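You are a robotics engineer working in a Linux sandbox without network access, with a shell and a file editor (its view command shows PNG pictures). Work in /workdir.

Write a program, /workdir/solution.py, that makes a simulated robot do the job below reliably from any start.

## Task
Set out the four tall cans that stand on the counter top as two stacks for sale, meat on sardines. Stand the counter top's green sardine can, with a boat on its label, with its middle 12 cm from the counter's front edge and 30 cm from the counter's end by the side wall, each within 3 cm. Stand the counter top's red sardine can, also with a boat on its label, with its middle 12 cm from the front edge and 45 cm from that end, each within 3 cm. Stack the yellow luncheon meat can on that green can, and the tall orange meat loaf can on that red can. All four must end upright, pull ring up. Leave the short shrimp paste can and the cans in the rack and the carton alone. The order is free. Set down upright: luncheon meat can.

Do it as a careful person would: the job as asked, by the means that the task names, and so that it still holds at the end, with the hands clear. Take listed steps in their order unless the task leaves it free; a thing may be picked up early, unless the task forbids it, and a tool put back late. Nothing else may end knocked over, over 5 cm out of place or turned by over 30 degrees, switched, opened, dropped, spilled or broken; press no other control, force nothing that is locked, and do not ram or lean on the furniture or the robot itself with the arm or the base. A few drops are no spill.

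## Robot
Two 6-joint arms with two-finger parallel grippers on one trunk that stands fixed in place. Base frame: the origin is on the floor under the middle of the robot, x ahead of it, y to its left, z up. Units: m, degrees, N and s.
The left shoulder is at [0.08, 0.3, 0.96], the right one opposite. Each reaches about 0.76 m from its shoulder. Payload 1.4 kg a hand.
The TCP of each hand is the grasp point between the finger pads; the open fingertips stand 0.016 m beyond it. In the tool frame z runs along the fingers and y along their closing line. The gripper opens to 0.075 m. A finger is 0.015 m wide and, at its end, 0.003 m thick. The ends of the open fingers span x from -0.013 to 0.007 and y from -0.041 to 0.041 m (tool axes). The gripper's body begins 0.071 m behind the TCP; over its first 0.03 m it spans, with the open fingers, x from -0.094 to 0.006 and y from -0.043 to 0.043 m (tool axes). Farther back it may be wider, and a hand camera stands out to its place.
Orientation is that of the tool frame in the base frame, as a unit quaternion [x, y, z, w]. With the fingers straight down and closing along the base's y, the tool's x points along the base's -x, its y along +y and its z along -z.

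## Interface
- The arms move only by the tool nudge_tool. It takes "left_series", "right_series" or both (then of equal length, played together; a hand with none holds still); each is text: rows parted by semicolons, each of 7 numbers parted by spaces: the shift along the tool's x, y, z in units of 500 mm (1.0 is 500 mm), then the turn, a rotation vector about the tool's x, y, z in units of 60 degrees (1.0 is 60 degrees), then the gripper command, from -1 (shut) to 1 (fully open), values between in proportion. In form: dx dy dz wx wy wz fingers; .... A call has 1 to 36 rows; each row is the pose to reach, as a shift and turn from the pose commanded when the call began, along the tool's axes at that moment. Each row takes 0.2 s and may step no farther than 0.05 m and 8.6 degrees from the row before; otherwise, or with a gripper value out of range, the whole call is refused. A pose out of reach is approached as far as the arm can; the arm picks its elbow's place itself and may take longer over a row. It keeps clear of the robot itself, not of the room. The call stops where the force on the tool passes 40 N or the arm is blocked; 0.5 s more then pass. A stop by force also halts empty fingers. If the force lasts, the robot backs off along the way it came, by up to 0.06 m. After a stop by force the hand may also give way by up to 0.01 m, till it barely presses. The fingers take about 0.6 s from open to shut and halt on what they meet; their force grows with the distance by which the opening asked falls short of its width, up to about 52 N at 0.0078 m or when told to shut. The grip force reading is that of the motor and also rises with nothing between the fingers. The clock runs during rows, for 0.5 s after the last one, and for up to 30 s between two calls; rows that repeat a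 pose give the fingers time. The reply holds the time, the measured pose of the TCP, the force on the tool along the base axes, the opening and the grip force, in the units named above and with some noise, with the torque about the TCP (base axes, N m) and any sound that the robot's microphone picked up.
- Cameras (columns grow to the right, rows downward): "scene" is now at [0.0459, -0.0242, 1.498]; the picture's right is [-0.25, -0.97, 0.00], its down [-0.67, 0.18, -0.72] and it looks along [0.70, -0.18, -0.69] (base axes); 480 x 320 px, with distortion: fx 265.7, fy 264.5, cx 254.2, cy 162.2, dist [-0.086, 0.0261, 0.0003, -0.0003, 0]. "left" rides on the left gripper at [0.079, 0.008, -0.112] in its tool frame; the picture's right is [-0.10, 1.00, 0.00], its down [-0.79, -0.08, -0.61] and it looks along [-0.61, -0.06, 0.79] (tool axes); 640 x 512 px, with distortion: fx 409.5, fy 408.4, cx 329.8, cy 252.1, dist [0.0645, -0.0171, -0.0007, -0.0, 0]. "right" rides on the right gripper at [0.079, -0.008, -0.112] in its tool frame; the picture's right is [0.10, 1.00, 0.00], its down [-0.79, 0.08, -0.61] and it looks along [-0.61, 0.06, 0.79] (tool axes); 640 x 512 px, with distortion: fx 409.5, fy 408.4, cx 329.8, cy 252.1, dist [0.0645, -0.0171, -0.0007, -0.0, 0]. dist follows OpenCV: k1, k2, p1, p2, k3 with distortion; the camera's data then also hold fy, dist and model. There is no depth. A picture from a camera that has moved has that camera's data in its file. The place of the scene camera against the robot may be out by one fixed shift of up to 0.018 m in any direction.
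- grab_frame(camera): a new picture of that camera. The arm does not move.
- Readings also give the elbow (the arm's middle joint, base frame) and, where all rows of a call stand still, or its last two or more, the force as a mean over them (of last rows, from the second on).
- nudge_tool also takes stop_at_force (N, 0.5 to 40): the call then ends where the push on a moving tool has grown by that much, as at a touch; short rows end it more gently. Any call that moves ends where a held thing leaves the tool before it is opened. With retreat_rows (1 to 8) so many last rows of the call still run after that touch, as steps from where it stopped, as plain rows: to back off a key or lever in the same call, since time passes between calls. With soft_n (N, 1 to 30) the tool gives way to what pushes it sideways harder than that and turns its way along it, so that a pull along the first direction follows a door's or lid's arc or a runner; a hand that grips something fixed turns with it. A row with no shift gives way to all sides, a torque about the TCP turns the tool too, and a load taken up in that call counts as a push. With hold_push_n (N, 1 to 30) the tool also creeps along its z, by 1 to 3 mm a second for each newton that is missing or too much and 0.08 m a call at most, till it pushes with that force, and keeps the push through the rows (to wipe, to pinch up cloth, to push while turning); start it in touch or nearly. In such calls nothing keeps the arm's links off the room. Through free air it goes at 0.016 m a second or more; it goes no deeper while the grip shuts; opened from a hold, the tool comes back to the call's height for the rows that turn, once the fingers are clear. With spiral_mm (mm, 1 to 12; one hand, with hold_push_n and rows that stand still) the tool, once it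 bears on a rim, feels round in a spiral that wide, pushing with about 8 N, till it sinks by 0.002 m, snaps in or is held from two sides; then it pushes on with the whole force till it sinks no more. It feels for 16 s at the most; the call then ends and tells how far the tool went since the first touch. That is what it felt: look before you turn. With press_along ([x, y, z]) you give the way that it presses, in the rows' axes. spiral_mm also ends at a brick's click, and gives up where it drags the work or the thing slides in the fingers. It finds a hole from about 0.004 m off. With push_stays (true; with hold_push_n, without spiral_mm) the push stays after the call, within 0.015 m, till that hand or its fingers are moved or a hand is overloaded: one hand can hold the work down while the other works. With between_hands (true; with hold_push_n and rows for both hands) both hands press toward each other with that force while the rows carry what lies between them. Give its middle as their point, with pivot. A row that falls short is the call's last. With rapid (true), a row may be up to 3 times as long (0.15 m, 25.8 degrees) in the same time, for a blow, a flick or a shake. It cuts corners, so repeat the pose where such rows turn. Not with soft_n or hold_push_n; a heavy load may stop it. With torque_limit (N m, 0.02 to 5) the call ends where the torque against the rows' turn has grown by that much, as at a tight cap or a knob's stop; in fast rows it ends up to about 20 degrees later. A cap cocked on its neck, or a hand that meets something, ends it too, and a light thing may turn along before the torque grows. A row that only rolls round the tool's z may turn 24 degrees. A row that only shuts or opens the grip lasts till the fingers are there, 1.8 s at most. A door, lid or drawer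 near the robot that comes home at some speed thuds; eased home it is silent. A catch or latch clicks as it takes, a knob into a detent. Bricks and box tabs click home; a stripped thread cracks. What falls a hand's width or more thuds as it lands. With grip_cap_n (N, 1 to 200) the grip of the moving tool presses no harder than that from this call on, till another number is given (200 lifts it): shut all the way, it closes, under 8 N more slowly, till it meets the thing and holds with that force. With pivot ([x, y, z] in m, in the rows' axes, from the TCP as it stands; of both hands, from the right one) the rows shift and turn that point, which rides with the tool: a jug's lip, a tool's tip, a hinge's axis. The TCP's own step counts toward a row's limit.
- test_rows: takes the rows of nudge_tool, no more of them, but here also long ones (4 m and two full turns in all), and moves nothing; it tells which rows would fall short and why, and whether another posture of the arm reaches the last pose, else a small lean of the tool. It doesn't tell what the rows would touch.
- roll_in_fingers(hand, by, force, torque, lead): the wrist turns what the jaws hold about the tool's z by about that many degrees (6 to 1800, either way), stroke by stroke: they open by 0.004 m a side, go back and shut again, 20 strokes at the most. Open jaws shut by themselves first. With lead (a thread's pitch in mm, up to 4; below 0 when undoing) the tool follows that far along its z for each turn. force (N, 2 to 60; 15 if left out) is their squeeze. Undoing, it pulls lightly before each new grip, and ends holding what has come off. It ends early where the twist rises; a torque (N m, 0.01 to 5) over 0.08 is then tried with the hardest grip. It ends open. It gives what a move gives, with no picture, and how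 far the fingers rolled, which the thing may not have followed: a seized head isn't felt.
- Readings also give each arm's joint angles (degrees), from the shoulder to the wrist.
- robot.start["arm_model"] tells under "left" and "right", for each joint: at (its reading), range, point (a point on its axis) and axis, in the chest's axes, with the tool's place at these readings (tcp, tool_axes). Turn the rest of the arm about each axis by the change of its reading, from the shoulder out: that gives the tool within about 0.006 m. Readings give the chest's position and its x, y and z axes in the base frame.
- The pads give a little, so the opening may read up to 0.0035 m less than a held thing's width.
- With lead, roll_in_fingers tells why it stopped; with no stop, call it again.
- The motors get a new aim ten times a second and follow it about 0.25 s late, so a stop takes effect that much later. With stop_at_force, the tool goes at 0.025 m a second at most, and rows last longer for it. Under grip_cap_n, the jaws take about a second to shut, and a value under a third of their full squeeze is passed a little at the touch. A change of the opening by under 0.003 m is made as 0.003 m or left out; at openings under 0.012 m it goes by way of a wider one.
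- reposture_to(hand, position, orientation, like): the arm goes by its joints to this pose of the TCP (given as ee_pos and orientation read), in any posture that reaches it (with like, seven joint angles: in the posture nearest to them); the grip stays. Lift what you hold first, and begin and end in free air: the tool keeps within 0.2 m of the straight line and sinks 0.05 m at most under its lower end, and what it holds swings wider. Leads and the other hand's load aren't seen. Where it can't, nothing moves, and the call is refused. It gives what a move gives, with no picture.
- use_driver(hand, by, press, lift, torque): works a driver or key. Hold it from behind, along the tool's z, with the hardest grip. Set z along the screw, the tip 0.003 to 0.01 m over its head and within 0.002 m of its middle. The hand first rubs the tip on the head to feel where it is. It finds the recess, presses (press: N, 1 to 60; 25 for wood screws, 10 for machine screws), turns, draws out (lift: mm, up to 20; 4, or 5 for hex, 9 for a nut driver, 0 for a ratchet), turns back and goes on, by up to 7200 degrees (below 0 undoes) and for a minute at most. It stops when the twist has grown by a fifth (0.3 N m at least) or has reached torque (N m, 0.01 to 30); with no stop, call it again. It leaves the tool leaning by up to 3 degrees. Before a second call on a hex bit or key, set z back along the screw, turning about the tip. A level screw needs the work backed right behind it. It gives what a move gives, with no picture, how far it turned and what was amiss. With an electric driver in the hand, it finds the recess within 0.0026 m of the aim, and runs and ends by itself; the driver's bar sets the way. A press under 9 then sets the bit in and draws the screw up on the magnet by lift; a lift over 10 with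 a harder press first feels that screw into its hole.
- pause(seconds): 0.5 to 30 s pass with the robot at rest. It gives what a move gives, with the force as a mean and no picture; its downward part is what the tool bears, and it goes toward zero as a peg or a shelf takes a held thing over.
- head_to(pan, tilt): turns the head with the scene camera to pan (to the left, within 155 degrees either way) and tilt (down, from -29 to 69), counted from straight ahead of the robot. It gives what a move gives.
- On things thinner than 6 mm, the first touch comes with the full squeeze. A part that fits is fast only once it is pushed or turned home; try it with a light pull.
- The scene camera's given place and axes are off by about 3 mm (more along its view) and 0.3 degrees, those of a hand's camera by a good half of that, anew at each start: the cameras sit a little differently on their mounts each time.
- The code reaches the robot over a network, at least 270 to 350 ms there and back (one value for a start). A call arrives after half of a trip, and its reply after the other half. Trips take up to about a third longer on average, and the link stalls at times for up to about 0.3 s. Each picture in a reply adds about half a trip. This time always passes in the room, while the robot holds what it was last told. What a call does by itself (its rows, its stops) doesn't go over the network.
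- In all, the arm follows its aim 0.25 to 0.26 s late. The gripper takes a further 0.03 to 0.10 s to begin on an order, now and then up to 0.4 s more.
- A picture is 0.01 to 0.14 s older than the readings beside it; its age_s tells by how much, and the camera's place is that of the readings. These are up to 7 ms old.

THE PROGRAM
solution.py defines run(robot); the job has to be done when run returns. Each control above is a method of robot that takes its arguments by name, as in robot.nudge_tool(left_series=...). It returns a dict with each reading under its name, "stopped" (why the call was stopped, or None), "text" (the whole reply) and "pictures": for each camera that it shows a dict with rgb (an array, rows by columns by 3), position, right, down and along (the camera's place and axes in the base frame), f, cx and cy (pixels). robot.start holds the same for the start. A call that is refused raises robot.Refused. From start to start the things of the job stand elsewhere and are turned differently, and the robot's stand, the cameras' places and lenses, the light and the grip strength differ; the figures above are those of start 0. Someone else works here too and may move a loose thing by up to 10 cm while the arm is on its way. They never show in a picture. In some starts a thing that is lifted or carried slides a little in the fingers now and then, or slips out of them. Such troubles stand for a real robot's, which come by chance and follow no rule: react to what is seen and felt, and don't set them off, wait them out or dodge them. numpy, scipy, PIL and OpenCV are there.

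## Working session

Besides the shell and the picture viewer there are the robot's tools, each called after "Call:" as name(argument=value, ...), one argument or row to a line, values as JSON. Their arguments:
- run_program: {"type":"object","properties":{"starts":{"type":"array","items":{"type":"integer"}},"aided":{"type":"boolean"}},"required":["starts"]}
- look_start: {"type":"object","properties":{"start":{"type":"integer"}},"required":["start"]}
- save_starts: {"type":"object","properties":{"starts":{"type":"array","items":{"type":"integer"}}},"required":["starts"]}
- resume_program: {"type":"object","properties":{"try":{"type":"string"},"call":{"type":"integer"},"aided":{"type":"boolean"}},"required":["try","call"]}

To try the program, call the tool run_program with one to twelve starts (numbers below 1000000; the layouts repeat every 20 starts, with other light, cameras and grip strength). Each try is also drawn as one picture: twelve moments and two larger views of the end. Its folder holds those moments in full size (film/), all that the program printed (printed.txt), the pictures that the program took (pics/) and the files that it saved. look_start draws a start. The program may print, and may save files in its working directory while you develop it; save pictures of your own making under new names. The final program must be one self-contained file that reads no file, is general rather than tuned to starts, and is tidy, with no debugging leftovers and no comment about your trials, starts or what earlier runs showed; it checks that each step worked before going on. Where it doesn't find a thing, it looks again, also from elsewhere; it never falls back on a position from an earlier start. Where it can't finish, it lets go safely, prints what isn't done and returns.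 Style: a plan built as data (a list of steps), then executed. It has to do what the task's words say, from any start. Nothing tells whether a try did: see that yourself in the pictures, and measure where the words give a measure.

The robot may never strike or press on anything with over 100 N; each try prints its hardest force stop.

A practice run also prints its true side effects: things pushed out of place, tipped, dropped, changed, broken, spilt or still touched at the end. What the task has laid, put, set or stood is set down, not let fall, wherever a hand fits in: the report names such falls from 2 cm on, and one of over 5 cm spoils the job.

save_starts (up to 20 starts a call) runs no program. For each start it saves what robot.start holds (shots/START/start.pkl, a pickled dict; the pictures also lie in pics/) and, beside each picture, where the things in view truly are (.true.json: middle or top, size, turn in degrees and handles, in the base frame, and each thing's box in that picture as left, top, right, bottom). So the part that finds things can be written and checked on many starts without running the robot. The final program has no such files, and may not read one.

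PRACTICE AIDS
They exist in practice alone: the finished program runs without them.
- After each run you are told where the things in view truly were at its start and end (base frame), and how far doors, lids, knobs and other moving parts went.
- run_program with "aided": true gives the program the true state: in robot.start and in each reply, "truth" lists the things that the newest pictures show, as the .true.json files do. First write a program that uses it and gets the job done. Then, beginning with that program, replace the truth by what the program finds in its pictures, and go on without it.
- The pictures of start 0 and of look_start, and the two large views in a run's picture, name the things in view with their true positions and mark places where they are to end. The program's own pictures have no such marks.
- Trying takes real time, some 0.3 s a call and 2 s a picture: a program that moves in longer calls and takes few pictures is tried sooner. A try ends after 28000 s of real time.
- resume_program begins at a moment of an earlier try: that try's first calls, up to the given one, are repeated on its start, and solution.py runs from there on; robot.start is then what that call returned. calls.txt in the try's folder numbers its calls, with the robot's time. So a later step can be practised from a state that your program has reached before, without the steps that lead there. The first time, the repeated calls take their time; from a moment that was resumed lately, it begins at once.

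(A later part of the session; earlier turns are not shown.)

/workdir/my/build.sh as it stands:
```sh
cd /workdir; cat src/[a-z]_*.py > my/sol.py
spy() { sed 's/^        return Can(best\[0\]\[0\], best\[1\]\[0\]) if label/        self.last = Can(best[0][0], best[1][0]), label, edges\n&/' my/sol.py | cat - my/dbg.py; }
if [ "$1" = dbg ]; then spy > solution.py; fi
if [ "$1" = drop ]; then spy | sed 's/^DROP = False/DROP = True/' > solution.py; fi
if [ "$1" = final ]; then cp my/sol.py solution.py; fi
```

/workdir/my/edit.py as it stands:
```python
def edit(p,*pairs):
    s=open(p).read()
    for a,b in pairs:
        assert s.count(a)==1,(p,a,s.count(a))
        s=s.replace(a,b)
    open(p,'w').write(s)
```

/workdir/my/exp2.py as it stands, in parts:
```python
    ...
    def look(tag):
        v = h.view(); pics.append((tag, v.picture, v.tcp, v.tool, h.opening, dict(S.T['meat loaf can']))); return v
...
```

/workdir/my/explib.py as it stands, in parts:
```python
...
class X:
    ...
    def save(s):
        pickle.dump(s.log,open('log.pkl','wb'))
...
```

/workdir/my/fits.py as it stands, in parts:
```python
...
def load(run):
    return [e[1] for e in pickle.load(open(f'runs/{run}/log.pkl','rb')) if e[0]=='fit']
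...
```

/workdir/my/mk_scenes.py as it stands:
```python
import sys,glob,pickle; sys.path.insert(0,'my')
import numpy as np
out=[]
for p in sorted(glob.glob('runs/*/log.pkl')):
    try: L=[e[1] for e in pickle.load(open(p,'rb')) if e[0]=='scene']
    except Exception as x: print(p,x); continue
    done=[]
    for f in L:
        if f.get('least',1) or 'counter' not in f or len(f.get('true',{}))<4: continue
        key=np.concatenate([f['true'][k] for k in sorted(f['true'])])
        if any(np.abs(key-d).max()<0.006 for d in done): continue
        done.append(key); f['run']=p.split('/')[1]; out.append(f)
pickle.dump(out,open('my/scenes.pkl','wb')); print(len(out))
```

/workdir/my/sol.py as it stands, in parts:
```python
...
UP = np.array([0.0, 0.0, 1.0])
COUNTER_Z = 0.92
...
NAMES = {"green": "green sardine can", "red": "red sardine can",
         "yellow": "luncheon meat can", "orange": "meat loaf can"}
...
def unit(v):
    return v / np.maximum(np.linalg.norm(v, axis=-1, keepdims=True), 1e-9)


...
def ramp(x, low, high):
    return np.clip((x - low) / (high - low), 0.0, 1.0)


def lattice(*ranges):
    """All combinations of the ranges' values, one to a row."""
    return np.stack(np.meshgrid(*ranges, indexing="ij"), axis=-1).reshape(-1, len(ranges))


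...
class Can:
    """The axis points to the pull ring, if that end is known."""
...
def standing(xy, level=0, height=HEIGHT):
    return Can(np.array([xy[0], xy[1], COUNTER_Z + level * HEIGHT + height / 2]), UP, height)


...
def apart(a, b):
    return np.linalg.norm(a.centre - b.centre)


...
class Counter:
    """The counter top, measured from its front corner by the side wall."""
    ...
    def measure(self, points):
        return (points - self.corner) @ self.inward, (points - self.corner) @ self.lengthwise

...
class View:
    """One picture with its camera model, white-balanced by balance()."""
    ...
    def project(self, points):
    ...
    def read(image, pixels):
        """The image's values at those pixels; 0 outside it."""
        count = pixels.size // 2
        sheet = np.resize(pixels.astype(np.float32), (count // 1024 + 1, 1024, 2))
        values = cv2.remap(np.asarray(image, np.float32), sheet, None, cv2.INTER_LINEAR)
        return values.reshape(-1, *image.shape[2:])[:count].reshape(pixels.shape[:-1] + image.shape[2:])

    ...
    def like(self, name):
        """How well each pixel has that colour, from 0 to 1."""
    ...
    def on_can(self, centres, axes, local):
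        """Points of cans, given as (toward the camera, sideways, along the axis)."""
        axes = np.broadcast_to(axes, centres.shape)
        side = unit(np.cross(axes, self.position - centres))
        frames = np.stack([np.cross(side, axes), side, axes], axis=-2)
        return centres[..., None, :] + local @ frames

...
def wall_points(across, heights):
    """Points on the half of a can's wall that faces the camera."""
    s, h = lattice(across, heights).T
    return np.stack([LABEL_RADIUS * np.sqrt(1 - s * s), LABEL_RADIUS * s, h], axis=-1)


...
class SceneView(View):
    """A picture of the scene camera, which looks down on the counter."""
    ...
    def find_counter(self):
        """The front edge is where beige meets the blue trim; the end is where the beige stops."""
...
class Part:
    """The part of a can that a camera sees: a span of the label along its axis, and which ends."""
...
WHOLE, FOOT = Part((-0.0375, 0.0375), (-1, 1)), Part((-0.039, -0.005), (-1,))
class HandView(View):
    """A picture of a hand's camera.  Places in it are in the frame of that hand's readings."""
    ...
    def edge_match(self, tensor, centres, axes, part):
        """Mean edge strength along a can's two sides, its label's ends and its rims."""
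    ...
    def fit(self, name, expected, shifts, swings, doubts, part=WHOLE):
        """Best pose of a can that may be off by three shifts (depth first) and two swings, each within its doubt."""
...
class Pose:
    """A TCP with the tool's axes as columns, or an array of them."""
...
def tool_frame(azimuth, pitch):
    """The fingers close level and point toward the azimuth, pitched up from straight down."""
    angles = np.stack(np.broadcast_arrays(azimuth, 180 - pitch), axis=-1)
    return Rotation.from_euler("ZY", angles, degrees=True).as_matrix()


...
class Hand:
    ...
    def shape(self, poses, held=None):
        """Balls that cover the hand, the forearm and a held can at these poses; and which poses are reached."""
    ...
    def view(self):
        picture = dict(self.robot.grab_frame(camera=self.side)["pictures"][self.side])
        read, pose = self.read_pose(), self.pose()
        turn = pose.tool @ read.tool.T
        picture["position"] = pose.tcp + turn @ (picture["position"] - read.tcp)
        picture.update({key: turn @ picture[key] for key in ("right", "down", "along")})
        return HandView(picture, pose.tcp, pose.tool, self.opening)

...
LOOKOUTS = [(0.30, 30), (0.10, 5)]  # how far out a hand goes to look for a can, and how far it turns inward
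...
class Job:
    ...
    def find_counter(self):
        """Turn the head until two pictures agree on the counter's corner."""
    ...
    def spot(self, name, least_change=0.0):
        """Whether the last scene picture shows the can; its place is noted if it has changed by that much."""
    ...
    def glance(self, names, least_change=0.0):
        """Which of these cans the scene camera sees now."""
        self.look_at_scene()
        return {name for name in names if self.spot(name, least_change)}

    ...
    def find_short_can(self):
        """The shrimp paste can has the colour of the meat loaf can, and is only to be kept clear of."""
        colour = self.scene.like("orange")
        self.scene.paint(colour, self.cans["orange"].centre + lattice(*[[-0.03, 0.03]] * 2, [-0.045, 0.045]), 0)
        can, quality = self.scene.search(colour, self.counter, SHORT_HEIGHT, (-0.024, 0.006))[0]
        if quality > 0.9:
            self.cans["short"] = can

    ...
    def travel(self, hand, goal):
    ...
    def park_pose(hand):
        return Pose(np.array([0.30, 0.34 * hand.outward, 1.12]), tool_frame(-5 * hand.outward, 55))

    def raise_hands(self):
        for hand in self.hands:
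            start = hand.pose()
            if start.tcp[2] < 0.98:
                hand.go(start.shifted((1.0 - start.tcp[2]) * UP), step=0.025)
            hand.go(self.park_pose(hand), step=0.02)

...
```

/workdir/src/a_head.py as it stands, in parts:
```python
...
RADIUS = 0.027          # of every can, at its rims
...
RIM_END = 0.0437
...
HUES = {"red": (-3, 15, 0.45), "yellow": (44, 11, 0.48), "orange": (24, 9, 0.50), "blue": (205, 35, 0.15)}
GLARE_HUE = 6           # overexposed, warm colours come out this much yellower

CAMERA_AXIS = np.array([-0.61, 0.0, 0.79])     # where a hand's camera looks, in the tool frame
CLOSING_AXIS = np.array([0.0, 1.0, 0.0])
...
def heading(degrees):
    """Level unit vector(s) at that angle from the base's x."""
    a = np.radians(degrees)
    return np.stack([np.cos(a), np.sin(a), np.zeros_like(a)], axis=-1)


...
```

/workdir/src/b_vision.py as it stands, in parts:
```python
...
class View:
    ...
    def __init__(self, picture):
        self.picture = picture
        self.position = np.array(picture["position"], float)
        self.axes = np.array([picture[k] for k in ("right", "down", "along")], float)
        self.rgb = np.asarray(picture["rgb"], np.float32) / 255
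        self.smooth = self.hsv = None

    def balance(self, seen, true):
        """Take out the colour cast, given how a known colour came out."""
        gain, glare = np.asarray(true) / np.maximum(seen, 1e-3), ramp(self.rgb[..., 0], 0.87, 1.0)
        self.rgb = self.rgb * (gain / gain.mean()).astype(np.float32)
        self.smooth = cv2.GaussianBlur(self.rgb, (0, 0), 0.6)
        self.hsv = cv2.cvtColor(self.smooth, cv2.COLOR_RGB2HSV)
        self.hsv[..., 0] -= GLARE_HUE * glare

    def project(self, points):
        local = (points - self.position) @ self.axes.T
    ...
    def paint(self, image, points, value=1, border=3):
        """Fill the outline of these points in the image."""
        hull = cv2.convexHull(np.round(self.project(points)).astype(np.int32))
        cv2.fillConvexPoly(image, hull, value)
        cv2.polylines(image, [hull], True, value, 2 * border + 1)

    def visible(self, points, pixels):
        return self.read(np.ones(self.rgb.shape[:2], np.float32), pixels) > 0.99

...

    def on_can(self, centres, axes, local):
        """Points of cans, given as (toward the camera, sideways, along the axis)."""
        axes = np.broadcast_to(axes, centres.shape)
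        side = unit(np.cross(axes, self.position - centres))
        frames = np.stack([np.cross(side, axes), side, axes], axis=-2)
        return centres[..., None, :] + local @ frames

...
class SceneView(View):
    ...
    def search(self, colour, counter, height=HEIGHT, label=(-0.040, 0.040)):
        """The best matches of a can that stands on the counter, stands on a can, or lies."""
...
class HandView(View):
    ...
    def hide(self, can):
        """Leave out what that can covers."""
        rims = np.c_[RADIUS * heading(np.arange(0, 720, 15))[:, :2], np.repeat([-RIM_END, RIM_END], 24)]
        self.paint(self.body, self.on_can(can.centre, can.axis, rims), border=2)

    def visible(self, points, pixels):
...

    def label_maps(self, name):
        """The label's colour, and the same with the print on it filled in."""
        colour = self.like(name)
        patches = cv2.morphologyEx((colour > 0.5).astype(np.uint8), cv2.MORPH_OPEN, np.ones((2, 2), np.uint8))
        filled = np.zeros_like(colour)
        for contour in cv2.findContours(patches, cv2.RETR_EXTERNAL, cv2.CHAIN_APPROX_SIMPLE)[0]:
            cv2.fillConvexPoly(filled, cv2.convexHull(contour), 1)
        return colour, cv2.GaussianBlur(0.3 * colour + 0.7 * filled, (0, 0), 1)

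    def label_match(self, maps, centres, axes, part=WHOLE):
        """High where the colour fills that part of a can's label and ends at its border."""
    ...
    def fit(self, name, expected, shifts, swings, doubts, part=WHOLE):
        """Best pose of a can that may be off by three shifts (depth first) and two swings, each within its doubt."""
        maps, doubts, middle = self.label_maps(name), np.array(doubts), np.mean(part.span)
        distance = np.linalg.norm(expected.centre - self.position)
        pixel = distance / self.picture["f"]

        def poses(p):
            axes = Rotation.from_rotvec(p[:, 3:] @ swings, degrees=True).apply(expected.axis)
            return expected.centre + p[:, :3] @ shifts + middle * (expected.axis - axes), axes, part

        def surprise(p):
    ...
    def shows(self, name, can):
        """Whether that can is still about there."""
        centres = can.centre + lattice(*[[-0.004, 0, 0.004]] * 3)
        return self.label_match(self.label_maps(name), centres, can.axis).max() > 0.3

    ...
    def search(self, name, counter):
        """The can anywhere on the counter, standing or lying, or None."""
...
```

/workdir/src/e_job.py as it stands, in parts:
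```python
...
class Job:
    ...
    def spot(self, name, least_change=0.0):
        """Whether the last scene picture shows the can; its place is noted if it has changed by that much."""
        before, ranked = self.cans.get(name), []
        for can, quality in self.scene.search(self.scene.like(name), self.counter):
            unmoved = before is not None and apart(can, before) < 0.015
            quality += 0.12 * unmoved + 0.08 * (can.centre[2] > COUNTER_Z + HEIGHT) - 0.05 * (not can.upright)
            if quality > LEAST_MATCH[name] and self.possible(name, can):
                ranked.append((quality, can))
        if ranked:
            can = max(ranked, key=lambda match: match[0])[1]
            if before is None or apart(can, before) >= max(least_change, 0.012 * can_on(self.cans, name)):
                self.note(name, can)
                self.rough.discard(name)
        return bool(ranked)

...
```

```bash
cd /workdir && cat my/fits.py && python3 my/mk_scenes.py && cat > my/t_gain.py <<'E'
"""hand fits under simulated exposure"""
import sys,pickle,glob; sys.path.insert(0,'my')
from sol import *
from multiprocessing import Pool
def fits(run):
    return [e[1] for e in pickle.load(open(f'runs/{run}/log.pkl','rb')) if e[0]=='fit' and e[1]['ok']]
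def build():
    out=[]
    for p in sorted(glob.glob('runs/017_*')):
        F=fits(p.split('/')[1])
        for f in F:
            f['side']=int(f['tcp'][1]>0); f['run']=p
            v=View(f['picture']); c=f['found'][0]
            pts=np.array([c[0],c[1],COUNTER_Z])+lattice(np.linspace(-.12,.15,20),np.linspace(-.15,.15,20),[0]); pts=pts[pts[:,0]>c[0]-0.08]
            val=v.read(v.rgb,v.project(pts))[:,0]; f['level']=np.percentile(val[val>0],60)
        out+=F
    return out
def one(a):
    f,target=a; pic=dict(f['picture'])
    if target: pic['rgb']=np.clip(np.round(pic['rgb']*(target/255/f['level'])),0,255).astype(np.uint8)
    v=HandView(pic,f['tcp'],f['tool'],f['opening']); v.body=f['body'].astype(np.float32)
    part=(Part(*f['part']),) if f['part'] else ()
    r=v.fit(f['name'],Can(*f['expected']),*f['args'],*part)
    if r is None: return f['name'],np.nan,np.nan
    d=r.centre-f['found'][0]; al=unit(f['found'][0]-v.position)
    return f['name'],np.linalg.norm(d-al*(d@al))*1000,abs(d@al)*1000
if __name__=='__main__':
    import os
    if not os.path.exists('my/gainset.pkl'): pickle.dump(build()[::2],open('my/gainset.pkl','wb'))
    F=pickle.load(open('my/gainset.pkl','rb')); print(len(F),'levels',np.round(255*np.percentile([f['level'] for f in F],[0,5,50,95,100])))
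    names=sys.argv[1].split(',')
    for target in map(int,sys.argv[2:]):
        R=Pool(2).map(one,[(f,target) for f in F if f['name'] in names or names==['all']])
        for n in NAMES:
            X=np.array([r[1:] for r in R if r[0]==n])
            if len(X): print(target,n,len(X),'lost',int(np.isnan(X[:,0]).sum()),'across',np.nanpercentile(X[:,0],[50,90,100]).round(1),'along',np.nanpercentile(X[:,1],[50,90,100]).round(1))
E
sh my/build.sh; time python3 my/t_gain.py all 85 250
```

```text
import sys,glob,time; sys.path.insert(0,'my')
from sol import *
from t_hand import outline
import pickle
def load(run):
    return [e[1] for e in pickle.load(open(f'runs/{run}/log.pkl','rb')) if e[0]=='fit']
def view(f):
    v=HandView(f['picture'],f['tcp'],f['tool'],f['opening']); v.body=f['body'].astype(np.float32); return v
def tile(v,cans,text,size=330,half=None):
    c=np.clip(v.project(cans[0][0].centre),(half or 0)*0.8,None); half=half or max(70,0.075*v.picture['f']/np.linalg.norm(cans[0][0].centre-v.position))
    S=3; im=cv2.resize(v.picture['rgb'][:,:,::-1],None,fx=S,fy=S,interpolation=cv2.INTER_CUBIC)
    m=cv2.resize(v.body,None,fx=S,fy=S)>0.5; im[m]=im[m]//2+np.uint8([70,0,0])
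    for can,col in cans: outline(im,v,can,col,S)
    k=size/(2*half*S); M=np.array([[-k,0,size/2+k*c[0]*S],[0,-k,size/2+k*c[1]*S]])
    im=cv2.warpAffine(cv2.GaussianBlur(im,(0,0),max(0.3/k,0.1)),M,(size,size)); cv2.putText(im,text,(3,14),0,0.42,(255,255,255),1); return im
def sheet(ims,n=6):
    while len(ims)%n: ims.append(ims[0]*0)
    cv2.imwrite('my/a.png',np.vstack([np.hstack(ims[i:i+n]) for i in range(0,len(ims),n)]))
if __name__=='__main__':
    F=load(sys.argv[1]); ims=[]
    for i in map(int,sys.argv[2:]):
        f=F[i]; v=view(f); ims.append(tile(v,[(Can(*f['found']),(255,0,255)),(Can(*f['expected']),(0,255,255))],'%d %s %.2f %.2f'%(i,f['name'],*f['q'])))
    sheet(ims)
354Traceback (most recent call last):
  File "/workdir/my/t_gain.py", line 29, in <module>
    if not os.path.exists('my/gainset.pkl'): pickle.dump(build()[::2],open('my/gainset.pkl','wb'))
                                                         ~~~~~^^
  File "/workdir/my/t_gain.py", line 15, in build
    val=v.read(v.rgb,v.project(pts))[:,0]; f['level']=np.percentile(val[val>0],60)
                                                      ~~~~~~~~~~~~~^^^^^^^^^^^^^^^
    return _quantile_unchecked(
        a, q, axis, out, overwrite_input, method, keepdims, weights)
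    return _ureduce(a,
                    func=_quantile_ureduce_func,
    ...<5 lines>...
                    overwrite_input=overwrite_input,
                    method=method)
    r = func(a, **kwargs)
    result = _quantile(arr,
                       quantiles=q,
    ...<2 lines>...
                       out=out,
                       weights=wgt)
    slices_having_nans = np.isnan(arr[-1, ...])
                                  ~~~^^^^^^^^^
IndexError: index -1 is out of bounds for axis 0 with size 0

real	0m0.660s
user	0m0.641s
sys	0m0.175s
```

```bash
cd /workdir && python3 - <<'E'
import sys; sys.path.insert(0,'my')
from edit import edit
edit('my/t_gain.py',("f['side']=int(f['tcp'][1]>0)","f['side']=int((np.array(f['picture']['position'])-f['tcp'])@f['tool'][:,1]>0)"),
("f['level']=np.percentile(val[val>0],60)\n","f['level']=np.percentile(val[val>0],60) if (val>0).sum()>30 else np.nan\n        lv={s:np.nanmedian([f['level'] for f in F if f['side']==s]) for s in (0,1)}\n        for f in F: f['level']=lv[f['side']]\n"))
E
time python3 my/t_gain.py all 85 250
```

```text
225 levels [146. 148. 164. 183. 207.]
85 green 39 lost 1 across [0.  0.1 0.2] along [0.  0.3 0.6]
85 red 48 lost 0 across [0.  0.1 0.2] along [0.  0.2 0.6]
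85 yellow 55 lost 0 across [0.  0.1 0.3] along [0.  0.3 0.7]
85 orange 83 lost 0 across [0.  0.1 1.2] along [0.  0.3 2.4]
250 green 39 lost 0 across [0.1 0.2 0.4] along [0.2 0.8 1.7]
250 red 48 lost 0 across [0.1 0.2 0.4] along [0.  0.6 1. ]
250 yellow 55 lost 0 across [0.1 3.3 8.7] along [0.1 1.3 7.1]
250 orange 83 lost 1 across [0.1 0.5 5. ] along [0.1 1.2 6.1]
real	4m18.055s
user	7m28.478s
sys	0m49.260s
```

```bash
cd /workdir && python3 - <<'E'
import sys,pickle; sys.path.insert(0,'my')
from sol import *
from PIL import Image
F=pickle.load(open('my/gainset.pkl','rb'))
rows=[]
for name in ('yellow','orange'):
    G=[f for f in F if f['name']==name and not f['part']]
    for f in G[2::len(G)//3][:3]:
        row=[]
        for target in (164,210,250,290):
            pic=dict(f['picture']); pic['rgb']=np.clip(np.round(pic['rgb']*(target/255/f['level'])),0,255).astype(np.uint8)
            v=HandView(pic,f['tcp'],f['tool'],f['opening']); c=v.project(f['found'][0]); h=0.065*409/np.linalg.norm(f['found'][0]-v.position)
            M=np.array([[-75/h,0,75+75/h*c[0]],[0,-75/h,75+75/h*c[1]]])
            b=ramp(pic['rgb'][...,0]/255,0.87,1.0)*ramp(v.smooth[...,2]/(v.smooth[...,1]+0.01),0.78,0.68)
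            m=(np.dstack([v.like('orange'),v.like('yellow'),b])*255).astype(np.uint8)
            row+=[cv2.warpAffine(pic['rgb'],M,(150,150)),cv2.warpAffine(m,M,(150,150))]
            if target==164:
                px=v.project(v.on_can(f['found'][0],f['found'][1],wall_points(np.linspace(-.6,.6,15),np.linspace(-.03,.03,25))))
                val=v.read(v.smooth,px); k=v.read(v.like(name),px)>0.9
                if k.any(): print(name,np.round(np.percentile(val[k],70,axis=0)*255))
        rows.append(np.hstack(row))
Image.fromarray(np.vstack(rows)).save('my/a.png')
E
```

```text
yellow [201. 164.  66.]
yellow [107.  90.  35.]
yellow [225. 187.  75.]
orange [195. 122.  65.]
orange [192. 120.  60.]
orange [223. 156.  85.]
```

View /workdir/my/a.png

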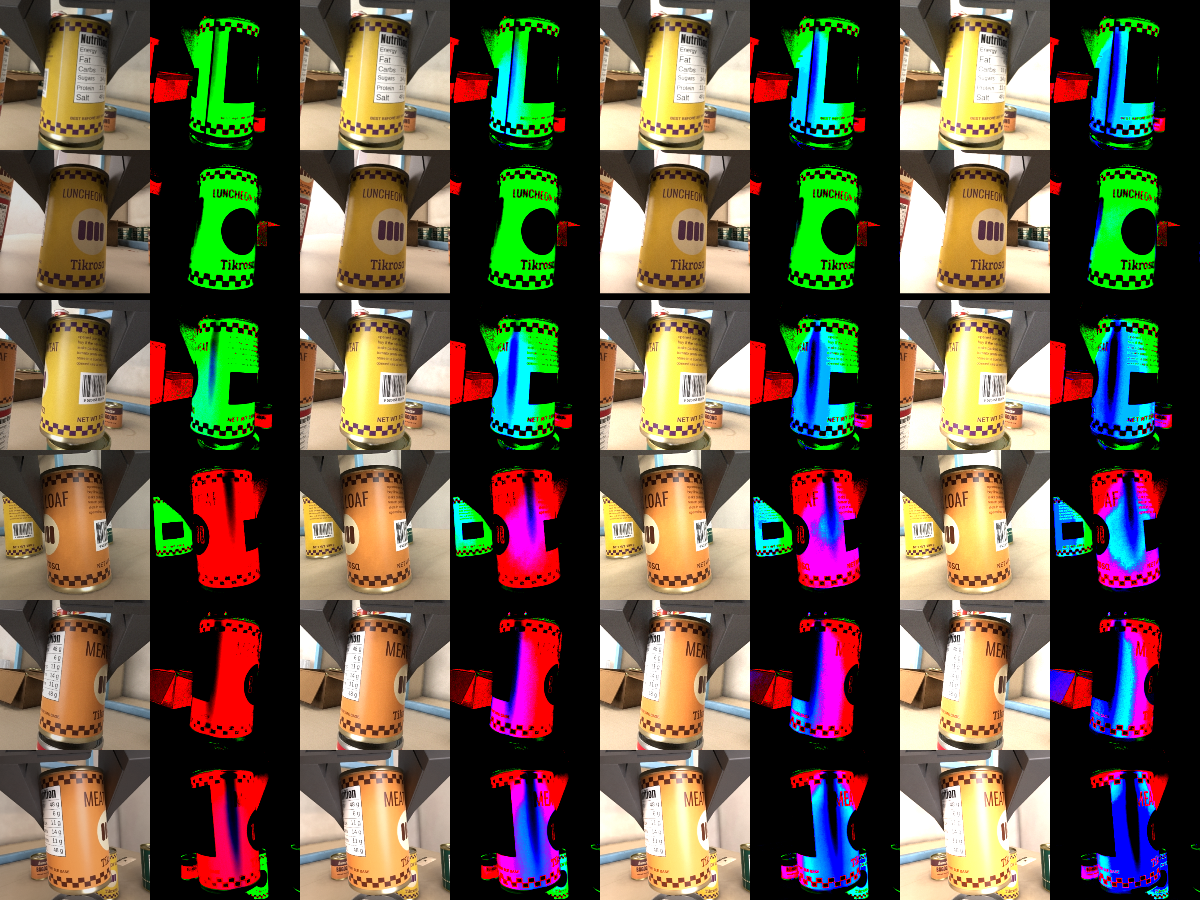

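```bash
cd /workdir && python3 - <<'E'
import sys; sys.path.insert(0,'my')
from edit import edit
edit('src/a_head.py',
('''GLARE_HUE = 6           # overexposed, warm colours come out this much yellower
''','''GLARE_HUE = 6           # overexposed, warm colours come out this much yellower
BLEACHING = ("yellow", "orange")    # and these two look alike in the end
'''))
edit('src/b_vision.py',
('''        self.smooth = self.hsv = None
''','''        self.smooth = self.hsv = self.bleached = None
'''),
('''        self.hsv[..., 0] -= GLARE_HUE * glare
''','''        self.hsv[..., 0] -= GLARE_HUE * glare
        self.bleached = ramp(glare, 0.5, 0.85) * ramp(self.smooth[..., 2] / (self.smooth[..., 1] + 0.01), 0.78, 0.68)
'''),
('''    def visible(self, points, pixels):
        return self.read(np.ones''','''    def paint_can(self, image, can, value=1, border=2):
        rims = np.c_[RADIUS * heading(np.arange(0, 720, 15))[:, :2], np.repeat([-RIM_END, RIM_END], 24)]
        self.paint(image, self.on_can(can.centre, can.axis, rims), value, border)

    def visible(self, points, pixels):
        return self.read(np.ones'''),
('''    def on_can(self, centres, axes, local):
''','''    def label(self, name, expected=None):
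        """How well each pixel fits that can's label; where the can is expected, a bleached pixel fits too."""
        colour = self.like(name)
        if expected and name in BLEACHING:
            covered = np.zeros_like(colour)
            self.paint_can(covered, expected)
            colour = np.maximum(colour, self.bleached * covered)
        return colour

    def on_can(self, centres, axes, local):
'''),
('''        rims = np.c_[RADIUS * heading(np.arange(0, 720, 15))[:, :2], np.repeat([-RIM_END, RIM_END], 24)]
        self.paint(self.body, self.on_can(can.centre, can.axis, rims), border=2)
''','''        self.paint_can(self.body, can)
'''),
('''    def label_maps(self, name):
        """The label's colour, and the same with the print on it filled in."""
        colour = self.like(name)
''','''    def label_maps(self, name, expected=None):
        """The label's colour, and the same with the print on it filled in."""
        colour = self.label(name, expected)
'''),
('self.label_maps(name), np.array(doubts)','self.label_maps(name, expected), np.array(doubts)'),
('self.label_match(self.label_maps(name), centres, can.axis)','self.label_match(self.label_maps(name, can), centres, can.axis)'),
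)
edit('src/e_job.py',('self.scene.search(self.scene.like(name), self.counter)','self.scene.search(self.scene.label(name, before), self.counter)'))
E
sh my/build.sh; time python3 my/t_gain.py yellow,orange 0 250
```

```text
225 levels [146. 148. 164. 183. 207.]
0 yellow 55 lost 0 across [0.  0.  0.1] along [0.  0.  0.7]
0 orange 83 lost 0 across [0.  0.  0.2] along [0.  0.  0.8]
250 yellow 55 lost 0 across [0.1 0.6 8.7] along [0.1 1.8 3.6]
250 orange 83 lost 0 across [0.1 0.5 4.9] along [0.1 1.4 4.7]
real	2m53.928s
user	4m44.921s
sys	0m47.310s
```

```bash
cd /workdir && cat > my/t_sc3.py <<'E'
"""scene spotting under simulated exposure"""
import sys,pickle,collections; sys.path.insert(0,'my')
from sol import *
from multiprocessing import Pool
S=[f for f in pickle.load(open('my/scenes.pkl','rb')) if max(f['tilt'].values())<10]
PATCH=lattice(np.linspace(0.42, 0.72, 20), np.linspace(-0.2, 0.3, 30), [COUNTER_Z])
def gained(pic,target):
    pic=dict(pic)
    if target:
        v=View(pic); lv=np.median(v.read(v.rgb,v.project(PATCH))[:,0])
        pic['rgb']=np.clip(np.round(pic['rgb']*(target/255/lv)),0,255).astype(np.uint8)
    return pic
def one(a):
    i,target,names=a; f=S[i]; rng=np.random.default_rng(i); out=[]
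    J=Job.__new__(Job); J.counter=Counter(*f['counter']); J.scene=SceneView(gained(f['picture'],target)); J.rough=set()
    off=(J.counter.corner-f['corner'])*[1,1,0]
    T={n:Can(t+off,UP) for n,t in f['true'].items()}
    c=J.scene.find_counter(); out.append(('counter','-','none' if c is None else 'ok' if np.linalg.norm(c.corner-J.counter.corner)<0.008 else 'WRONG',0,f['run'],int(f['t']),0 if c is None else np.linalg.norm(c.corner-J.counter.corner)))
    for n in names:
        for mem in ('fresh','known'):
            J.cans={k:c for k,c in T.items() if k!=n}
            if mem=='known': J.cans[n]=Can(T[n].centre+np.r_[rng.normal(0,0.004,2),0],UP)
            elif T[n].centre[2]>1: mem='fresh-top'
            ok=J.spot(n); d=apart(J.cans[n],T[n]) if ok else 0
            out.append((n,mem,'none' if not ok else 'ok' if d<0.025 and J.cans[n].upright else 'WRONG',d,f['run'],int(f['t']),d))
    return out
if __name__=='__main__':
    names=list(NAMES) if sys.argv[1]=='all' else sys.argv[1].split(','); step=int(sys.argv[2])
    for target in map(int,sys.argv[3:]):
        R=sum(Pool(2).map(one,[(i,target,names) for i in range(0,len(S),step)]),[])
        for key in sorted({r[:2] for r in R}):
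            X=[r for r in R if r[:2]==key]; D=[r[6]*1000 for r in X if r[2]=='ok']
            print(target,key,dict(collections.Counter(r[2] for r in X)),np.percentile(D,[50,90,100]).round(1) if D else '',[(r[4][4:],r[5],round(r[6]*1000)) for r in X if r[2]=='WRONG'][:4])
E
time python3 my/t_sc3.py all 5 0 250 90
```

```text
multiprocessing.pool.RemoteTraceback: 
"""
Traceback (most recent call last):
  File "/workdir/my/t_sc3.py", line 16, in one
    off=(J.counter.corner-f['corner'])*[1,1,0]
         ~~~~~~~~~~~~~~~~^~~~~~~~~~~~
TypeError: unsupported operand type(s) for -: 'float' and 'NoneType'
"""

The above exception was the direct cause of the following exception:

Traceback (most recent call last):
  File "/workdir/my/t_sc3.py", line 30, in <module>
    R=sum(Pool(2).map(one,[(i,target,names) for i in range(0,len(S),step)]),[])
          ~~~~~~~~~~~^^^^^^^^^^^^^^^^^^^^^^^^^^^^^^^^^^^^^^^^^^^^^^^^^^^^^^
TypeError: unsupported operand type(s) for -: 'float' and 'NoneType'

real	1m8.495s
user	1m34.989s
sys	0m26.349s
```

```bash
cd /workdir && sed -i "s/if max(f\['tilt'\].values())<10\]/if max(f['tilt'].values())<10 and f['corner'] is not None]/" my/t_sc3.py && export OMP_NUM_THREADS=1 OPENBLAS_NUM_THREADS=1 && time python3 my/t_sc3.py all 5 0 250 90
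```

```text
0 ('counter', '-') {'ok': 55} [0.4 0.8 2.2] []
0 ('green', 'fresh') {'ok': 55} [2.6 4.7 6.8] []
0 ('green', 'known') {'ok': 55} [2.6 5.1 7.8] []
0 ('orange', 'fresh') {'ok': 42, 'none': 3} [3.1 6.7 8. ] []
0 ('orange', 'fresh-top') {'ok': 10} [3.  3.9 5.8] []
0 ('orange', 'known') {'ok': 54, 'none': 1} [3.2 6.4 8. ] []
0 ('red', 'fresh') {'ok': 55} [ 3.8  7.1 10.7] []
0 ('red', 'known') {'ok': 55} [ 4.4  7.5 10.7] []
0 ('yellow', 'fresh') {'ok': 48} [2.9 5.2 6.6] []
0 ('yellow', 'fresh-top') {'ok': 7} [4.6 6.3 7.6] []
0 ('yellow', 'known') {'ok': 55} [2.9 5.4 7.6] []
250 ('counter', '-') {'ok': 55} [1.  1.9 2.4] []
250 ('green', 'fresh') {'ok': 55} [2.5 4.7 6. ] []
250 ('green', 'known') {'ok': 55} [2.6 5.1 7.8] []
250 ('orange', 'fresh') {'none': 15, 'ok': 30} [3.  6.7 8. ] []
250 ('orange', 'fresh-top') {'none': 5, 'ok': 5} [2.4 4.3 4.7] []
250 ('orange', 'known') {'ok': 54, 'none': 1} [3.  6.5 8.6] []
250 ('red', 'fresh') {'ok': 54, 'none': 1} [3.3 7.  9.8] []
250 ('red', 'known') {'ok': 55} [4.1 7.7 9.8] []
250 ('yellow', 'fresh') {'ok': 45, 'none': 3} [3.  5.3 6.9] []
250 ('yellow', 'fresh-top') {'ok': 7} [4.7 7.2 8.9] []
250 ('yellow', 'known') {'ok': 55} [3.1 5.9 6.9] []
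90 ('counter', '-') {'ok': 55} [0.3 0.8 2.2] []
90 ('green', 'fresh') {'ok': 55} [2.6 4.7 6.8] []
90 ('green', 'known') {'ok': 55} [2.7 5.1 7.8] []
90 ('orange', 'fresh') {'ok': 42, 'none': 3} [3.1 6.7 8. ] []
90 ('orange', 'fresh-top') {'ok': 10} [3.  3.9 5.8] []
90 ('orange', 'known') {'ok': 54, 'none': 1} [3.1 6.4 8. ] []
90 ('red', 'fresh') {'ok': 55} [3.4 6.7 9.8] []
90 ('red', 'known') {'ok': 55} [4.4 7.2 9.8] []
90 ('yellow', 'fresh') {'ok': 48} [2.9 5.5 6.6] []
90 ('yellow', 'fresh-top') {'ok': 7} [4.6 6.3 7.6] []
90 ('yellow', 'known') {'ok': 55} [3.  5.5 7.6] []
real	3m36.728s
user	5m31.149s
sys	1m31.354s
```

```bash
cd /workdir && cat > my/exp_look.py <<'E'

import pickle as _pk
def run(robot):
    job = Job(robot); out = []
    job.raise_hands(); job.find_counter(); job.found = job.glance(NAMES)
    if 'orange' in job.found: job.find_short_can()
    for outward, turn in LOOKOUTS:
        for hand in job.hands:
            job.travel(hand, Pose(np.array([0.30, outward * hand.outward, 1.11]), tool_frame(-turn * hand.outward, 41)))
            v = hand.view()
            out.append(dict(picture=v.picture, tcp=v.tcp, tool=v.tool, side=hand.side, outward=outward, cans={k: (c.centre, c.axis, c.height) for k, c in job.cans.items()}, counter=(job.counter.corner, job.counter.inward, job.counter.lengthwise)))
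            job.travel(hand, job.park_pose(hand))
    _pk.dump(out, open('look.pkl', 'wb')); print(sorted(job.cans))
E
cat my/sol.py my/exp_look.py > solution.py
```

```text
(no output)
```

Call:
run_program(
  starts=[296,10,278,270,252,107],
  aided=true,
)

```text
start 296: the program ran to its end; ended at 43 s after 21 calls; force stops 0; side effects: none; picture: runs/025_start296/film.png
truly, at the start (base frame, m): boat-label sardine can middle [0.588, -0.181, 0.964], turned -120.0 degrees; counter top top [0.67, 0.2, 0.92], turned -90.0 degrees; boat-label sardine can middle [0.603, 0.111, 0.964], turned 82.0 degrees; luncheon meat can middle [0.63, -0.1, 0.964], turned -90.0 degrees; meat loaf can middle [0.614, 0.021, 0.964], turned 26.0 degrees; card drawer middle [0.548, 0.482, 0.848], slid to 0.0 (shut 0.0, open 0.28); cloth drawer middle [0.548, -0.091, 0.848], slid to 0.0 (shut 0.0, open 0.28); price card middle [0.73, -0.3, 0.92], turned -82.0 degrees; sardine carton front flap middle [0.693, 0.45, 0.983], turned to 248.0 degrees (shut 0.0, open 252.0); inner cupboard right door middle [0.388, 0.343, 0.455], turned to 0.0 degrees (shut 0.0, open 100.0); end cupboard right door middle [0.388, -0.23, 0.455], turned to 0.0 degrees (shut 0.0, open 100.0)
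truly, at the end (base frame, m): boat-label sardine can middle [0.588, -0.181, 0.964], turned -120.0 degrees; counter top top [0.67, 0.2, 0.92], turned -90.0 degrees; boat-label sardine can middle [0.603, 0.111, 0.964], turned 82.0 degrees; luncheon meat can middle [0.63, -0.1, 0.964], turned -90.0 degrees; meat loaf can middle [0.614, 0.021, 0.964], turned 26.0 degrees; card drawer middle [0.548, 0.482, 0.848], slid to 0.0 (shut 0.0, open 0.28); cloth drawer middle [0.548, -0.091, 0.848], slid to 0.0 (shut 0.0, open 0.28); sardine carton front flap middle [0.693, 0.45, 0.983], turned to 248.0 degrees (shut 0.0, open 252.0)
truly, parts that move: card drawer slides from 0 (shut) to 280 (open) mm: 0 at the start, 0 to 0 on the way, 0 at the end; cloth drawer slides from 0 (shut) to 280 (open) mm: 0 at the start, 0 to 0 on the way, 0 at the end; sardine carton front flap turns from 0 (shut) to 252 (open) degrees: 248 at the start, 248 to 248 on the way, 248 at the end; inner cupboard right door turns from 0 (shut) to 100 (open) degrees: 0 at the start, 0 to 0 on the way, 0 at the end; end cupboard right door turns from 0 (shut) to 100 (open) degrees: 0 at the start, 0 to 0 on the way, 0 at the end
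['green', 'orange', 'red', 'short', 'yellow']

start 10: the program ran to its end; ended at 41 s after 20 calls; force stops 0; side effects: none; picture: runs/025_start10/film.png
truly, at the start (base frame, m): boat-label sardine can middle [0.545, -0.118, 0.964], turned -110.0 degrees; counter top top [0.62, 0.3, 0.92], turned -90.0 degrees; boat-label sardine can middle [0.522, 0.203, 0.964], turned 60.0 degrees; luncheon meat can middle [0.571, -0.015, 0.964], turned 39.0 degrees; meat loaf can middle [0.58, 0.12, 0.964], turned -90.0 degrees; card drawer middle [0.498, 0.582, 0.848], slid to 0.0 (shut 0.0, open 0.28); price card middle [0.68, -0.2, 0.92], turned -82.0 degrees; sardine carton front flap middle [0.643, 0.55, 0.983], turned to 248.0 degrees (shut 0.0, open 252.0); cloth drawer middle [0.498, 0.009, 0.848], slid to 0.0 (shut 0.0, open 0.28)
truly, at the end (base frame, m): boat-label sardine can middle [0.545, -0.118, 0.964], turned -110.0 degrees; counter top top [0.62, 0.3, 0.92], turned -90.0 degrees; boat-label sardine can middle [0.522, 0.203, 0.964], turned 60.0 degrees; luncheon meat can middle [0.571, -0.015, 0.964], turned 39.0 degrees; meat loaf can middle [0.58, 0.12, 0.964], turned -90.0 degrees; card drawer middle [0.498, 0.582, 0.848], slid to 0.0 (shut 0.0, open 0.28); sardine carton front flap middle [0.643, 0.55, 0.983], turned to 248.0 degrees (shut 0.0, open 252.0)
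truly, parts that move: card drawer slides from 0 (shut) to 280 (open) mm: 0 at the start, 0 to 0 on the way, 0 at the end; sardine carton front flap turns from 0 (shut) to 252 (open) degrees: 248 at the start, 248 to 248 on the way, 248 at the end; cloth drawer slides from 0 (shut) to 280 (open) mm: 0 at the start, 0 to 0 on the way, 0 at the end
['green', 'orange', 'red', 'short', 'yellow']

start 278: the program ran to its end; ended at 39 s after 19 calls; force stops 0; side effects: none; picture: runs/025_start278/film.png
truly, at the start (base frame, m): boat-label sardine can middle [0.538, -0.131, 0.964], turned -163.0 degrees; boat-label sardine can middle [0.53, 0.187, 0.964], turned -14.0 degrees; luncheon meat can middle [0.565, -0.032, 0.964], turned -73.0 degrees; meat loaf can middle [0.589, 0.079, 0.964], turned -43.0 degrees; card drawer middle [0.498, 0.532, 0.848], slid to 0.0 (shut 0.0, open 0.28); sardine carton front flap middle [0.643, 0.5, 0.983], turned to 248.0 degrees (shut 0.0, open 252.0); cloth drawer middle [0.498, -0.041, 0.848], slid to 0.0 (shut 0.0, open 0.28); sardine carton right flap middle [0.755, 0.329, 1.017], turned to 186.0 degrees (shut 0.0, open 194.0)
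truly, at the end (base frame, m): boat-label sardine can middle [0.538, -0.131, 0.964], turned -163.0 degrees; counter top top [0.62, 0.25, 0.92], turned -90.0 degrees; boat-label sardine can middle [0.53, 0.187, 0.964], turned -14.0 degrees; luncheon meat can middle [0.565, -0.032, 0.964], turned -73.0 degrees; meat loaf can middle [0.589, 0.079, 0.964], turned -43.0 degrees; card drawer middle [0.498, 0.532, 0.848], slid to 0.0 (shut 0.0, open 0.28); sardine carton front flap middle [0.643, 0.5, 0.983], turned to 248.0 degrees (shut 0.0, open 252.0); price card middle [0.68, -0.25, 0.92], turned -82.0 degrees
truly, parts that move: card drawer slides from 0 (shut) to 280 (open) mm: 0 at the start, 0 to 0 on the way, 0 at the end; sardine carton front flap turns from 0 (shut) to 252 (open) degrees: 248 at the start, 248 to 248 on the way, 248 at the end; cloth drawer slides from 0 (shut) to 280 (open) mm: 0 at the start, 0 to 0 on the way, 0 at the end; sardine carton right flap turns from 0 (shut) to 194 (open) degrees: 186 at the start, 186 to 186 on the way, 186 at the end
['green', 'orange', 'red', 'short', 'yellow']

start 270: the program ran to its end; ended at 40 s after 20 calls; force stops 0; side effects: none; picture: runs/025_start270/film.png
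truly, at the start (base frame, m): boat-label sardine can middle [0.545, -0.118, 0.964], turned -110.0 degrees; counter top top [0.62, 0.3, 0.92], turned -90.0 degrees; boat-label sardine can middle [0.522, 0.203, 0.964], turned 60.0 degrees; luncheon meat can middle [0.571, -0.015, 0.964], turned 39.0 degrees; meat loaf can middle [0.58, 0.12, 0.964], turned -90.0 degrees; card drawer middle [0.498, 0.582, 0.848], slid to 0.0 (shut 0.0, open 0.28); price card middle [0.68, -0.2, 0.92], turned -82.0 degrees; sardine carton front flap middle [0.643, 0.55, 0.983], turned to 248.0 degrees (shut 0.0, open 252.0); cloth drawer middle [0.498, 0.009, 0.848], slid to 0.0 (shut 0.0, open 0.28)
truly, at the end (base frame, m): boat-label sardine can middle [0.545, -0.118, 0.964], turned -110.0 degrees; counter top top [0.62, 0.3, 0.92], turned -90.0 degrees; boat-label sardine can middle [0.522, 0.203, 0.964], turned 60.0 degrees; luncheon meat can middle [0.571, -0.015, 0.964], turned 39.0 degrees; meat loaf can middle [0.58, 0.12, 0.964], turned -90.0 degrees; card drawer middle [0.498, 0.582, 0.848], slid to 0.0 (shut 0.0, open 0.28); sardine carton front flap middle [0.643, 0.55, 0.983], turned to 248.0 degrees (shut 0.0, open 252.0)
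truly, parts that move: card drawer slides from 0 (shut) to 280 (open) mm: 0 at the start, 0 to 0 on the way, 0 at the end; sardine carton front flap turns from 0 (shut) to 252 (open) degrees: 248 at the start, 248 to 248 on the way, 248 at the end; cloth drawer slides from 0 (shut) to 280 (open) mm: 0 at the start, 0 to 0 on the way, 0 at the end
['green', 'orange', 'red', 'short', 'yellow']

start 252: the program ran to its end; ended at 43 s after 20 calls; force stops 0; side effects: none; picture: runs/025_start252/film.png
truly, at the start (base frame, m): boat-label sardine can middle [0.547, -0.066, 0.964], turned 79.0 degrees; counter top top [0.62, 0.35, 0.92], turned -90.0 degrees; boat-label sardine can middle [0.525, 0.25, 0.964], turned 124.0 degrees; luncheon meat can middle [0.577, 0.035, 0.964], turned -152.0 degrees; meat loaf can middle [0.58, 0.17, 0.964], turned -90.0 degrees; card drawer middle [0.498, 0.632, 0.848], slid to 0.0 (shut 0.0, open 0.28); price card middle [0.68, -0.15, 0.92], turned -82.0 degrees; sardine carton front flap middle [0.643, 0.6, 0.983], turned to 248.0 degrees (shut 0.0, open 252.0)
truly, at the end (base frame, m): boat-label sardine can middle [0.547, -0.066, 0.964], turned 79.0 degrees; counter top top [0.62, 0.35, 0.92], turned -90.0 degrees; boat-label sardine can middle [0.525, 0.25, 0.964], turned 124.0 degrees; luncheon meat can middle [0.577, 0.035, 0.964], turned -152.0 degrees; meat loaf can middle [0.58, 0.17, 0.964], turned -90.0 degrees; cloth drawer middle [0.498, 0.059, 0.848], slid to 0.0 (shut 0.0, open 0.28); card drawer middle [0.498, 0.632, 0.848], slid to 0.0 (shut 0.0, open 0.28)
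truly, parts that move: card drawer slides from 0 (shut) to 280 (open) mm: 0 at the start, 0 to 0 on the way, 0 at the end; sardine carton front flap turns from 0 (shut) to 252 (open) degrees: 248 at the start, 248 to 248 on the way, 248 at the end; cloth drawer slides from 0 (shut) to 280 (open) mm: 0 at the start, 0 to 0 on the way, 0 at the end
['green', 'orange', 'red', 'short', 'yellow']

start 107: the program ran to its end; ended at 41 s after 19 calls; force stops 0; side effects: none; picture: runs/025_start107/film.png
truly, at the start (base frame, m): boat-label sardine can middle [0.539, -0.218, 0.964], turned 124.0 degrees; counter top top [0.62, 0.2, 0.92], turned -90.0 degrees; boat-label sardine can middle [0.527, 0.131, 0.964], turned 164.0 degrees; luncheon meat can middle [0.582, -0.114, 0.964], turned 17.0 degrees; meat loaf can middle [0.568, 0.011, 0.964], turned 46.0 degrees; card drawer middle [0.498, 0.482, 0.848], slid to 0.0 (shut 0.0, open 0.28); sardine carton front flap middle [0.643, 0.45, 0.983], turned to 248.0 degrees (shut 0.0, open 252.0)
truly, at the end (base frame, m): boat-label sardine can middle [0.539, -0.218, 0.964], turned 124.0 degrees; counter top top [0.62, 0.2, 0.92], turned -90.0 degrees; boat-label sardine can middle [0.527, 0.131, 0.964], turned 164.0 degrees; luncheon meat can middle [0.582, -0.114, 0.964], turned 17.0 degrees; meat loaf can middle [0.568, 0.011, 0.964], turned 46.0 degrees; card drawer middle [0.498, 0.482, 0.848], slid to 0.0 (shut 0.0, open 0.28); sardine carton front flap middle [0.643, 0.45, 0.983], turned to 248.0 degrees (shut 0.0, open 252.0); cloth drawer middle [0.498, -0.091, 0.848], slid to 0.0 (shut 0.0, open 0.28); price card middle [0.68, -0.3, 0.92], turned -82.0 degrees
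truly, parts that move: card drawer slides from 0 (shut) to 280 (open) mm: 0 at the start, 0 to 0 on the way, 0 at the end; sardine carton front flap turns from 0 (shut) to 252 (open) degrees: 248 at the start, 248 to 248 on the way, 248 at the end; cloth drawer slides from 0 (shut) to 280 (open) mm: 0 at the start, 0 to 0 on the way, 0 at the end
['green', 'red', 'yellow']
```

```bash
cd /workdir && sh my/build.sh final && cat > my/t_look.py <<'E'
import sys,pickle,glob; sys.path.insert(0,'my')
import sol
from sol import *
from PIL import Image
from multiprocessing import Pool
L=[dict(f,run=p.split('/')[1]) for p in sorted(glob.glob('runs/*/look.pkl')) for f in pickle.load(open(p,'rb'))]
_fit=HandView.fit
def fit(self,name,expected,*a):
    r=_fit(self,name,expected,*a)
    if r is not None:
        m=self.label_maps(name,expected); b=(r.centre[None],r.axis[None],WHOLE)
        self.q=(float(self.label_match(m,*b)[0]),float(self.edge_match(self.fine_edges,*b)[0]))
    return r
HandView.fit=fit
def one(f):
    C=Counter(*f['counter']); out=[]
    T={k:Can(*c) for k,c in f['cans'].items()}
    T.setdefault('orange',standing([0.568+C.corner[0]-0.338,0.011+C.corner[1]+0.418]))
    for n in NAMES:
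        for gone in (0,1):
            pic=dict(f['picture']); v=HandView(pic,f['tcp'],f['tool'],0.075)
            if gone:
                m=np.zeros(v.rgb.shape[:2],np.float32)
                for d in lattice([0],[-.025,0,.025],[-.02,0,.02]): v.paint_can(m,Can(T[n].centre+d,UP))
                m[(v.fingers>0)]=0
                pic['rgb']=pic['rgb'].copy(); pic['rgb'][m>0]=np.median(pic['rgb'][20:80,200:440].reshape(-1,3),axis=0)
                v=HandView(pic,f['tcp'],f['tool'],0.075)
            k=v.search(n,C)
            out.append((n,gone,f['run'][9:],f['side'],f['outward'],k and round(apart(k,T[n])*1000),k and np.round(v.q,2).tolist(),k and np.round(np.array(C.measure(k.centre))*1000).tolist(),k and k.upright))
    return out
if __name__=='__main__':
    if len(sys.argv)>1:
        ims=[cv2.resize(f['picture']['rgb'][::-1,::-1],(320,256),interpolation=cv2.INTER_AREA) for f in L[:16]]
        Image.fromarray(np.vstack([np.hstack(ims[i:i+4]) for i in range(0,16,4)])).save('my/a.png'); sys.exit()
    R=sum(Pool(2).map(one,L),[])
    for n in NAMES:
        X=[r for r in R if r[0]==n and not r[1]]; G=[r for r in X if r[5] is not None and r[5]<50]
        print(n,'found',len(G),'of',len(X),'by lookout',[sum(1 for r in G if r[3:5]==(s,o)) for o,_ in LOOKOUTS for s in ('left','right')],'d',np.percentile([r[5] for r in G],[50,90,100]),'label',np.percentile([r[6][0] for r in G],[0,10,50]).round(2),'edge',np.percentile([r[6][1] for r in G],[0,10,50]).round(2))
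    for r in R:
        if r[5] is not None and (r[1] or r[5]>=50): print('FALSE',r)
E
export OMP_NUM_THREADS=1 OPENBLAS_NUM_THREADS=1; python3 my/t_look.py pic; time python3 my/t_look.py
```

```text
green found 18 of 24 by lookout [2, 6, 4, 6] d [14.  30.8 40. ] label [0.69 0.72 0.83] edge [0.29 0.32 0.39]
red found 21 of 24 by lookout [5, 5, 6, 5] d [19. 39. 49.] label [0.61 0.8  0.86] edge [0.28 0.3  0.37]
yellow found 18 of 24 by lookout [3, 5, 4, 6] d [13.5 29.  39. ] label [0.7  0.71 0.83] edge [0.23 0.25 0.28]
orange found 18 of 24 by lookout [4, 4, 5, 5] d [15.  35.9 44. ] label [0.58 0.69 0.84] edge [0.15 0.2  0.28]
FALSE ('green', 0, '10', 'left', 0.3, 77, [0.61, 0.22], [140.0, 239.0], np.True_)
FALSE ('orange', 1, '10', 'left', 0.3, 406, [0.61, 0.18], [516.0, 742.0], np.False_)
FALSE ('orange', 1, '10', 'left', 0.1, 209, [0.59, 0.21], [189.0, 624.0], np.True_)
FALSE ('orange', 1, '10', 'right', 0.1, 351, [0.46, 0.19], [361.0, 771.0], np.False_)
FALSE ('green', 0, '107', 'left', 0.3, 61, [0.86, 0.31], [224.0, 142.0], np.True_)
FALSE ('orange', 1, '107', 'left', 0.1, 350, [0.42, 0.2], [384.0, 743.0], np.False_)
FALSE ('red', 0, '107', 'right', 0.1, 215, [0.61, 0.19], [353.0, 687.0], np.False_)
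FALSE ('orange', 1, '107', 'right', 0.1, 297, [0.48, 0.32], [266.0, 712.0], np.True_)
FALSE ('orange', 1, '252', 'right', 0.3, 259, [0.55, 0.27], [309.0, 690.0], np.True_)
FALSE ('orange', 0, '252', 'right', 0.1, 268, [0.85, 0.25], [371.0, 673.0], np.False_)
FALSE ('orange', 1, '252', 'right', 0.1, 273, [0.83, 0.3], [374.0, 678.0], np.False_)
FALSE ('orange', 1, '270', 'left', 0.3, 395, [0.54, 0.17], [505.0, 733.0], np.False_)
FALSE ('orange', 1, '270', 'left', 0.1, 201, [0.55, 0.18], [190.0, 612.0], np.True_)
FALSE ('orange', 1, '270', 'right', 0.1, 275, [0.39, 0.23], [320.0, 702.0], np.False_)
FALSE ('green', 0, '278', 'left', 0.3, 158, [0.6, 0.2], [320.0, 134.0], np.False_)
FALSE ('red', 0, '278', 'left', 0.3, 53, [0.87, 0.35], [240.0, 539.0], np.True_)
FALSE ('yellow', 0, '278', 'left', 0.3, 152, [0.74, 0.2], [348.0, 245.0], np.True_)
FALSE ('orange', 0, '278', 'left', 0.3, 371, [0.71, 0.21], [432.0, 770.0], np.True_)
FALSE ('orange', 1, '278', 'left', 0.3, 371, [0.71, 0.21], [432.0, 770.0], np.True_)
FALSE ('green', 1, '278', 'right', 0.3, 384, [0.22, 0.27], [419.0, 537.0], np.True_)
FALSE ('green', 0, '278', 'left', 0.1, 141, [0.64, 0.2], [307.0, 145.0], np.True_)
FALSE ('yellow', 0, '278', 'left', 0.1, 92, [0.66, 0.22], [299.0, 280.0], np.True_)
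FALSE ('orange', 1, '278', 'right', 0.1, 222, [0.44, 0.25], [269.0, 668.0], np.False_)
FALSE ('green', 0, '296', 'left', 0.3, 106, [0.59, 0.23], [119.0, 302.0], np.True_)
FALSE ('yellow', 0, '296', 'left', 0.3, 113, [0.62, 0.15], [149.0, 382.0], np.True_)
FALSE ('orange', 0, '296', 'left', 0.3, 117, [0.61, 0.22], [129.0, 503.0], np.True_)
FALSE ('orange', 1, '296', 'left', 0.3, 356, [0.45, 0.26], [207.0, 794.0], np.False_)
FALSE ('yellow', 0, '296', 'right', 0.3, 52, [0.69, 0.23], [263.0, 365.0], np.True_)
FALSE ('yellow', 0, '296', 'left', 0.1, 50, [0.78, 0.22], [211.0, 357.0], np.True_)
FALSE ('orange', 1, '296', 'right', 0.1, 230, [0.46, 0.19], [107.0, 615.0], np.True_)
real	1m19.126s
user	2m22.359s
sys	0m5.764s
```

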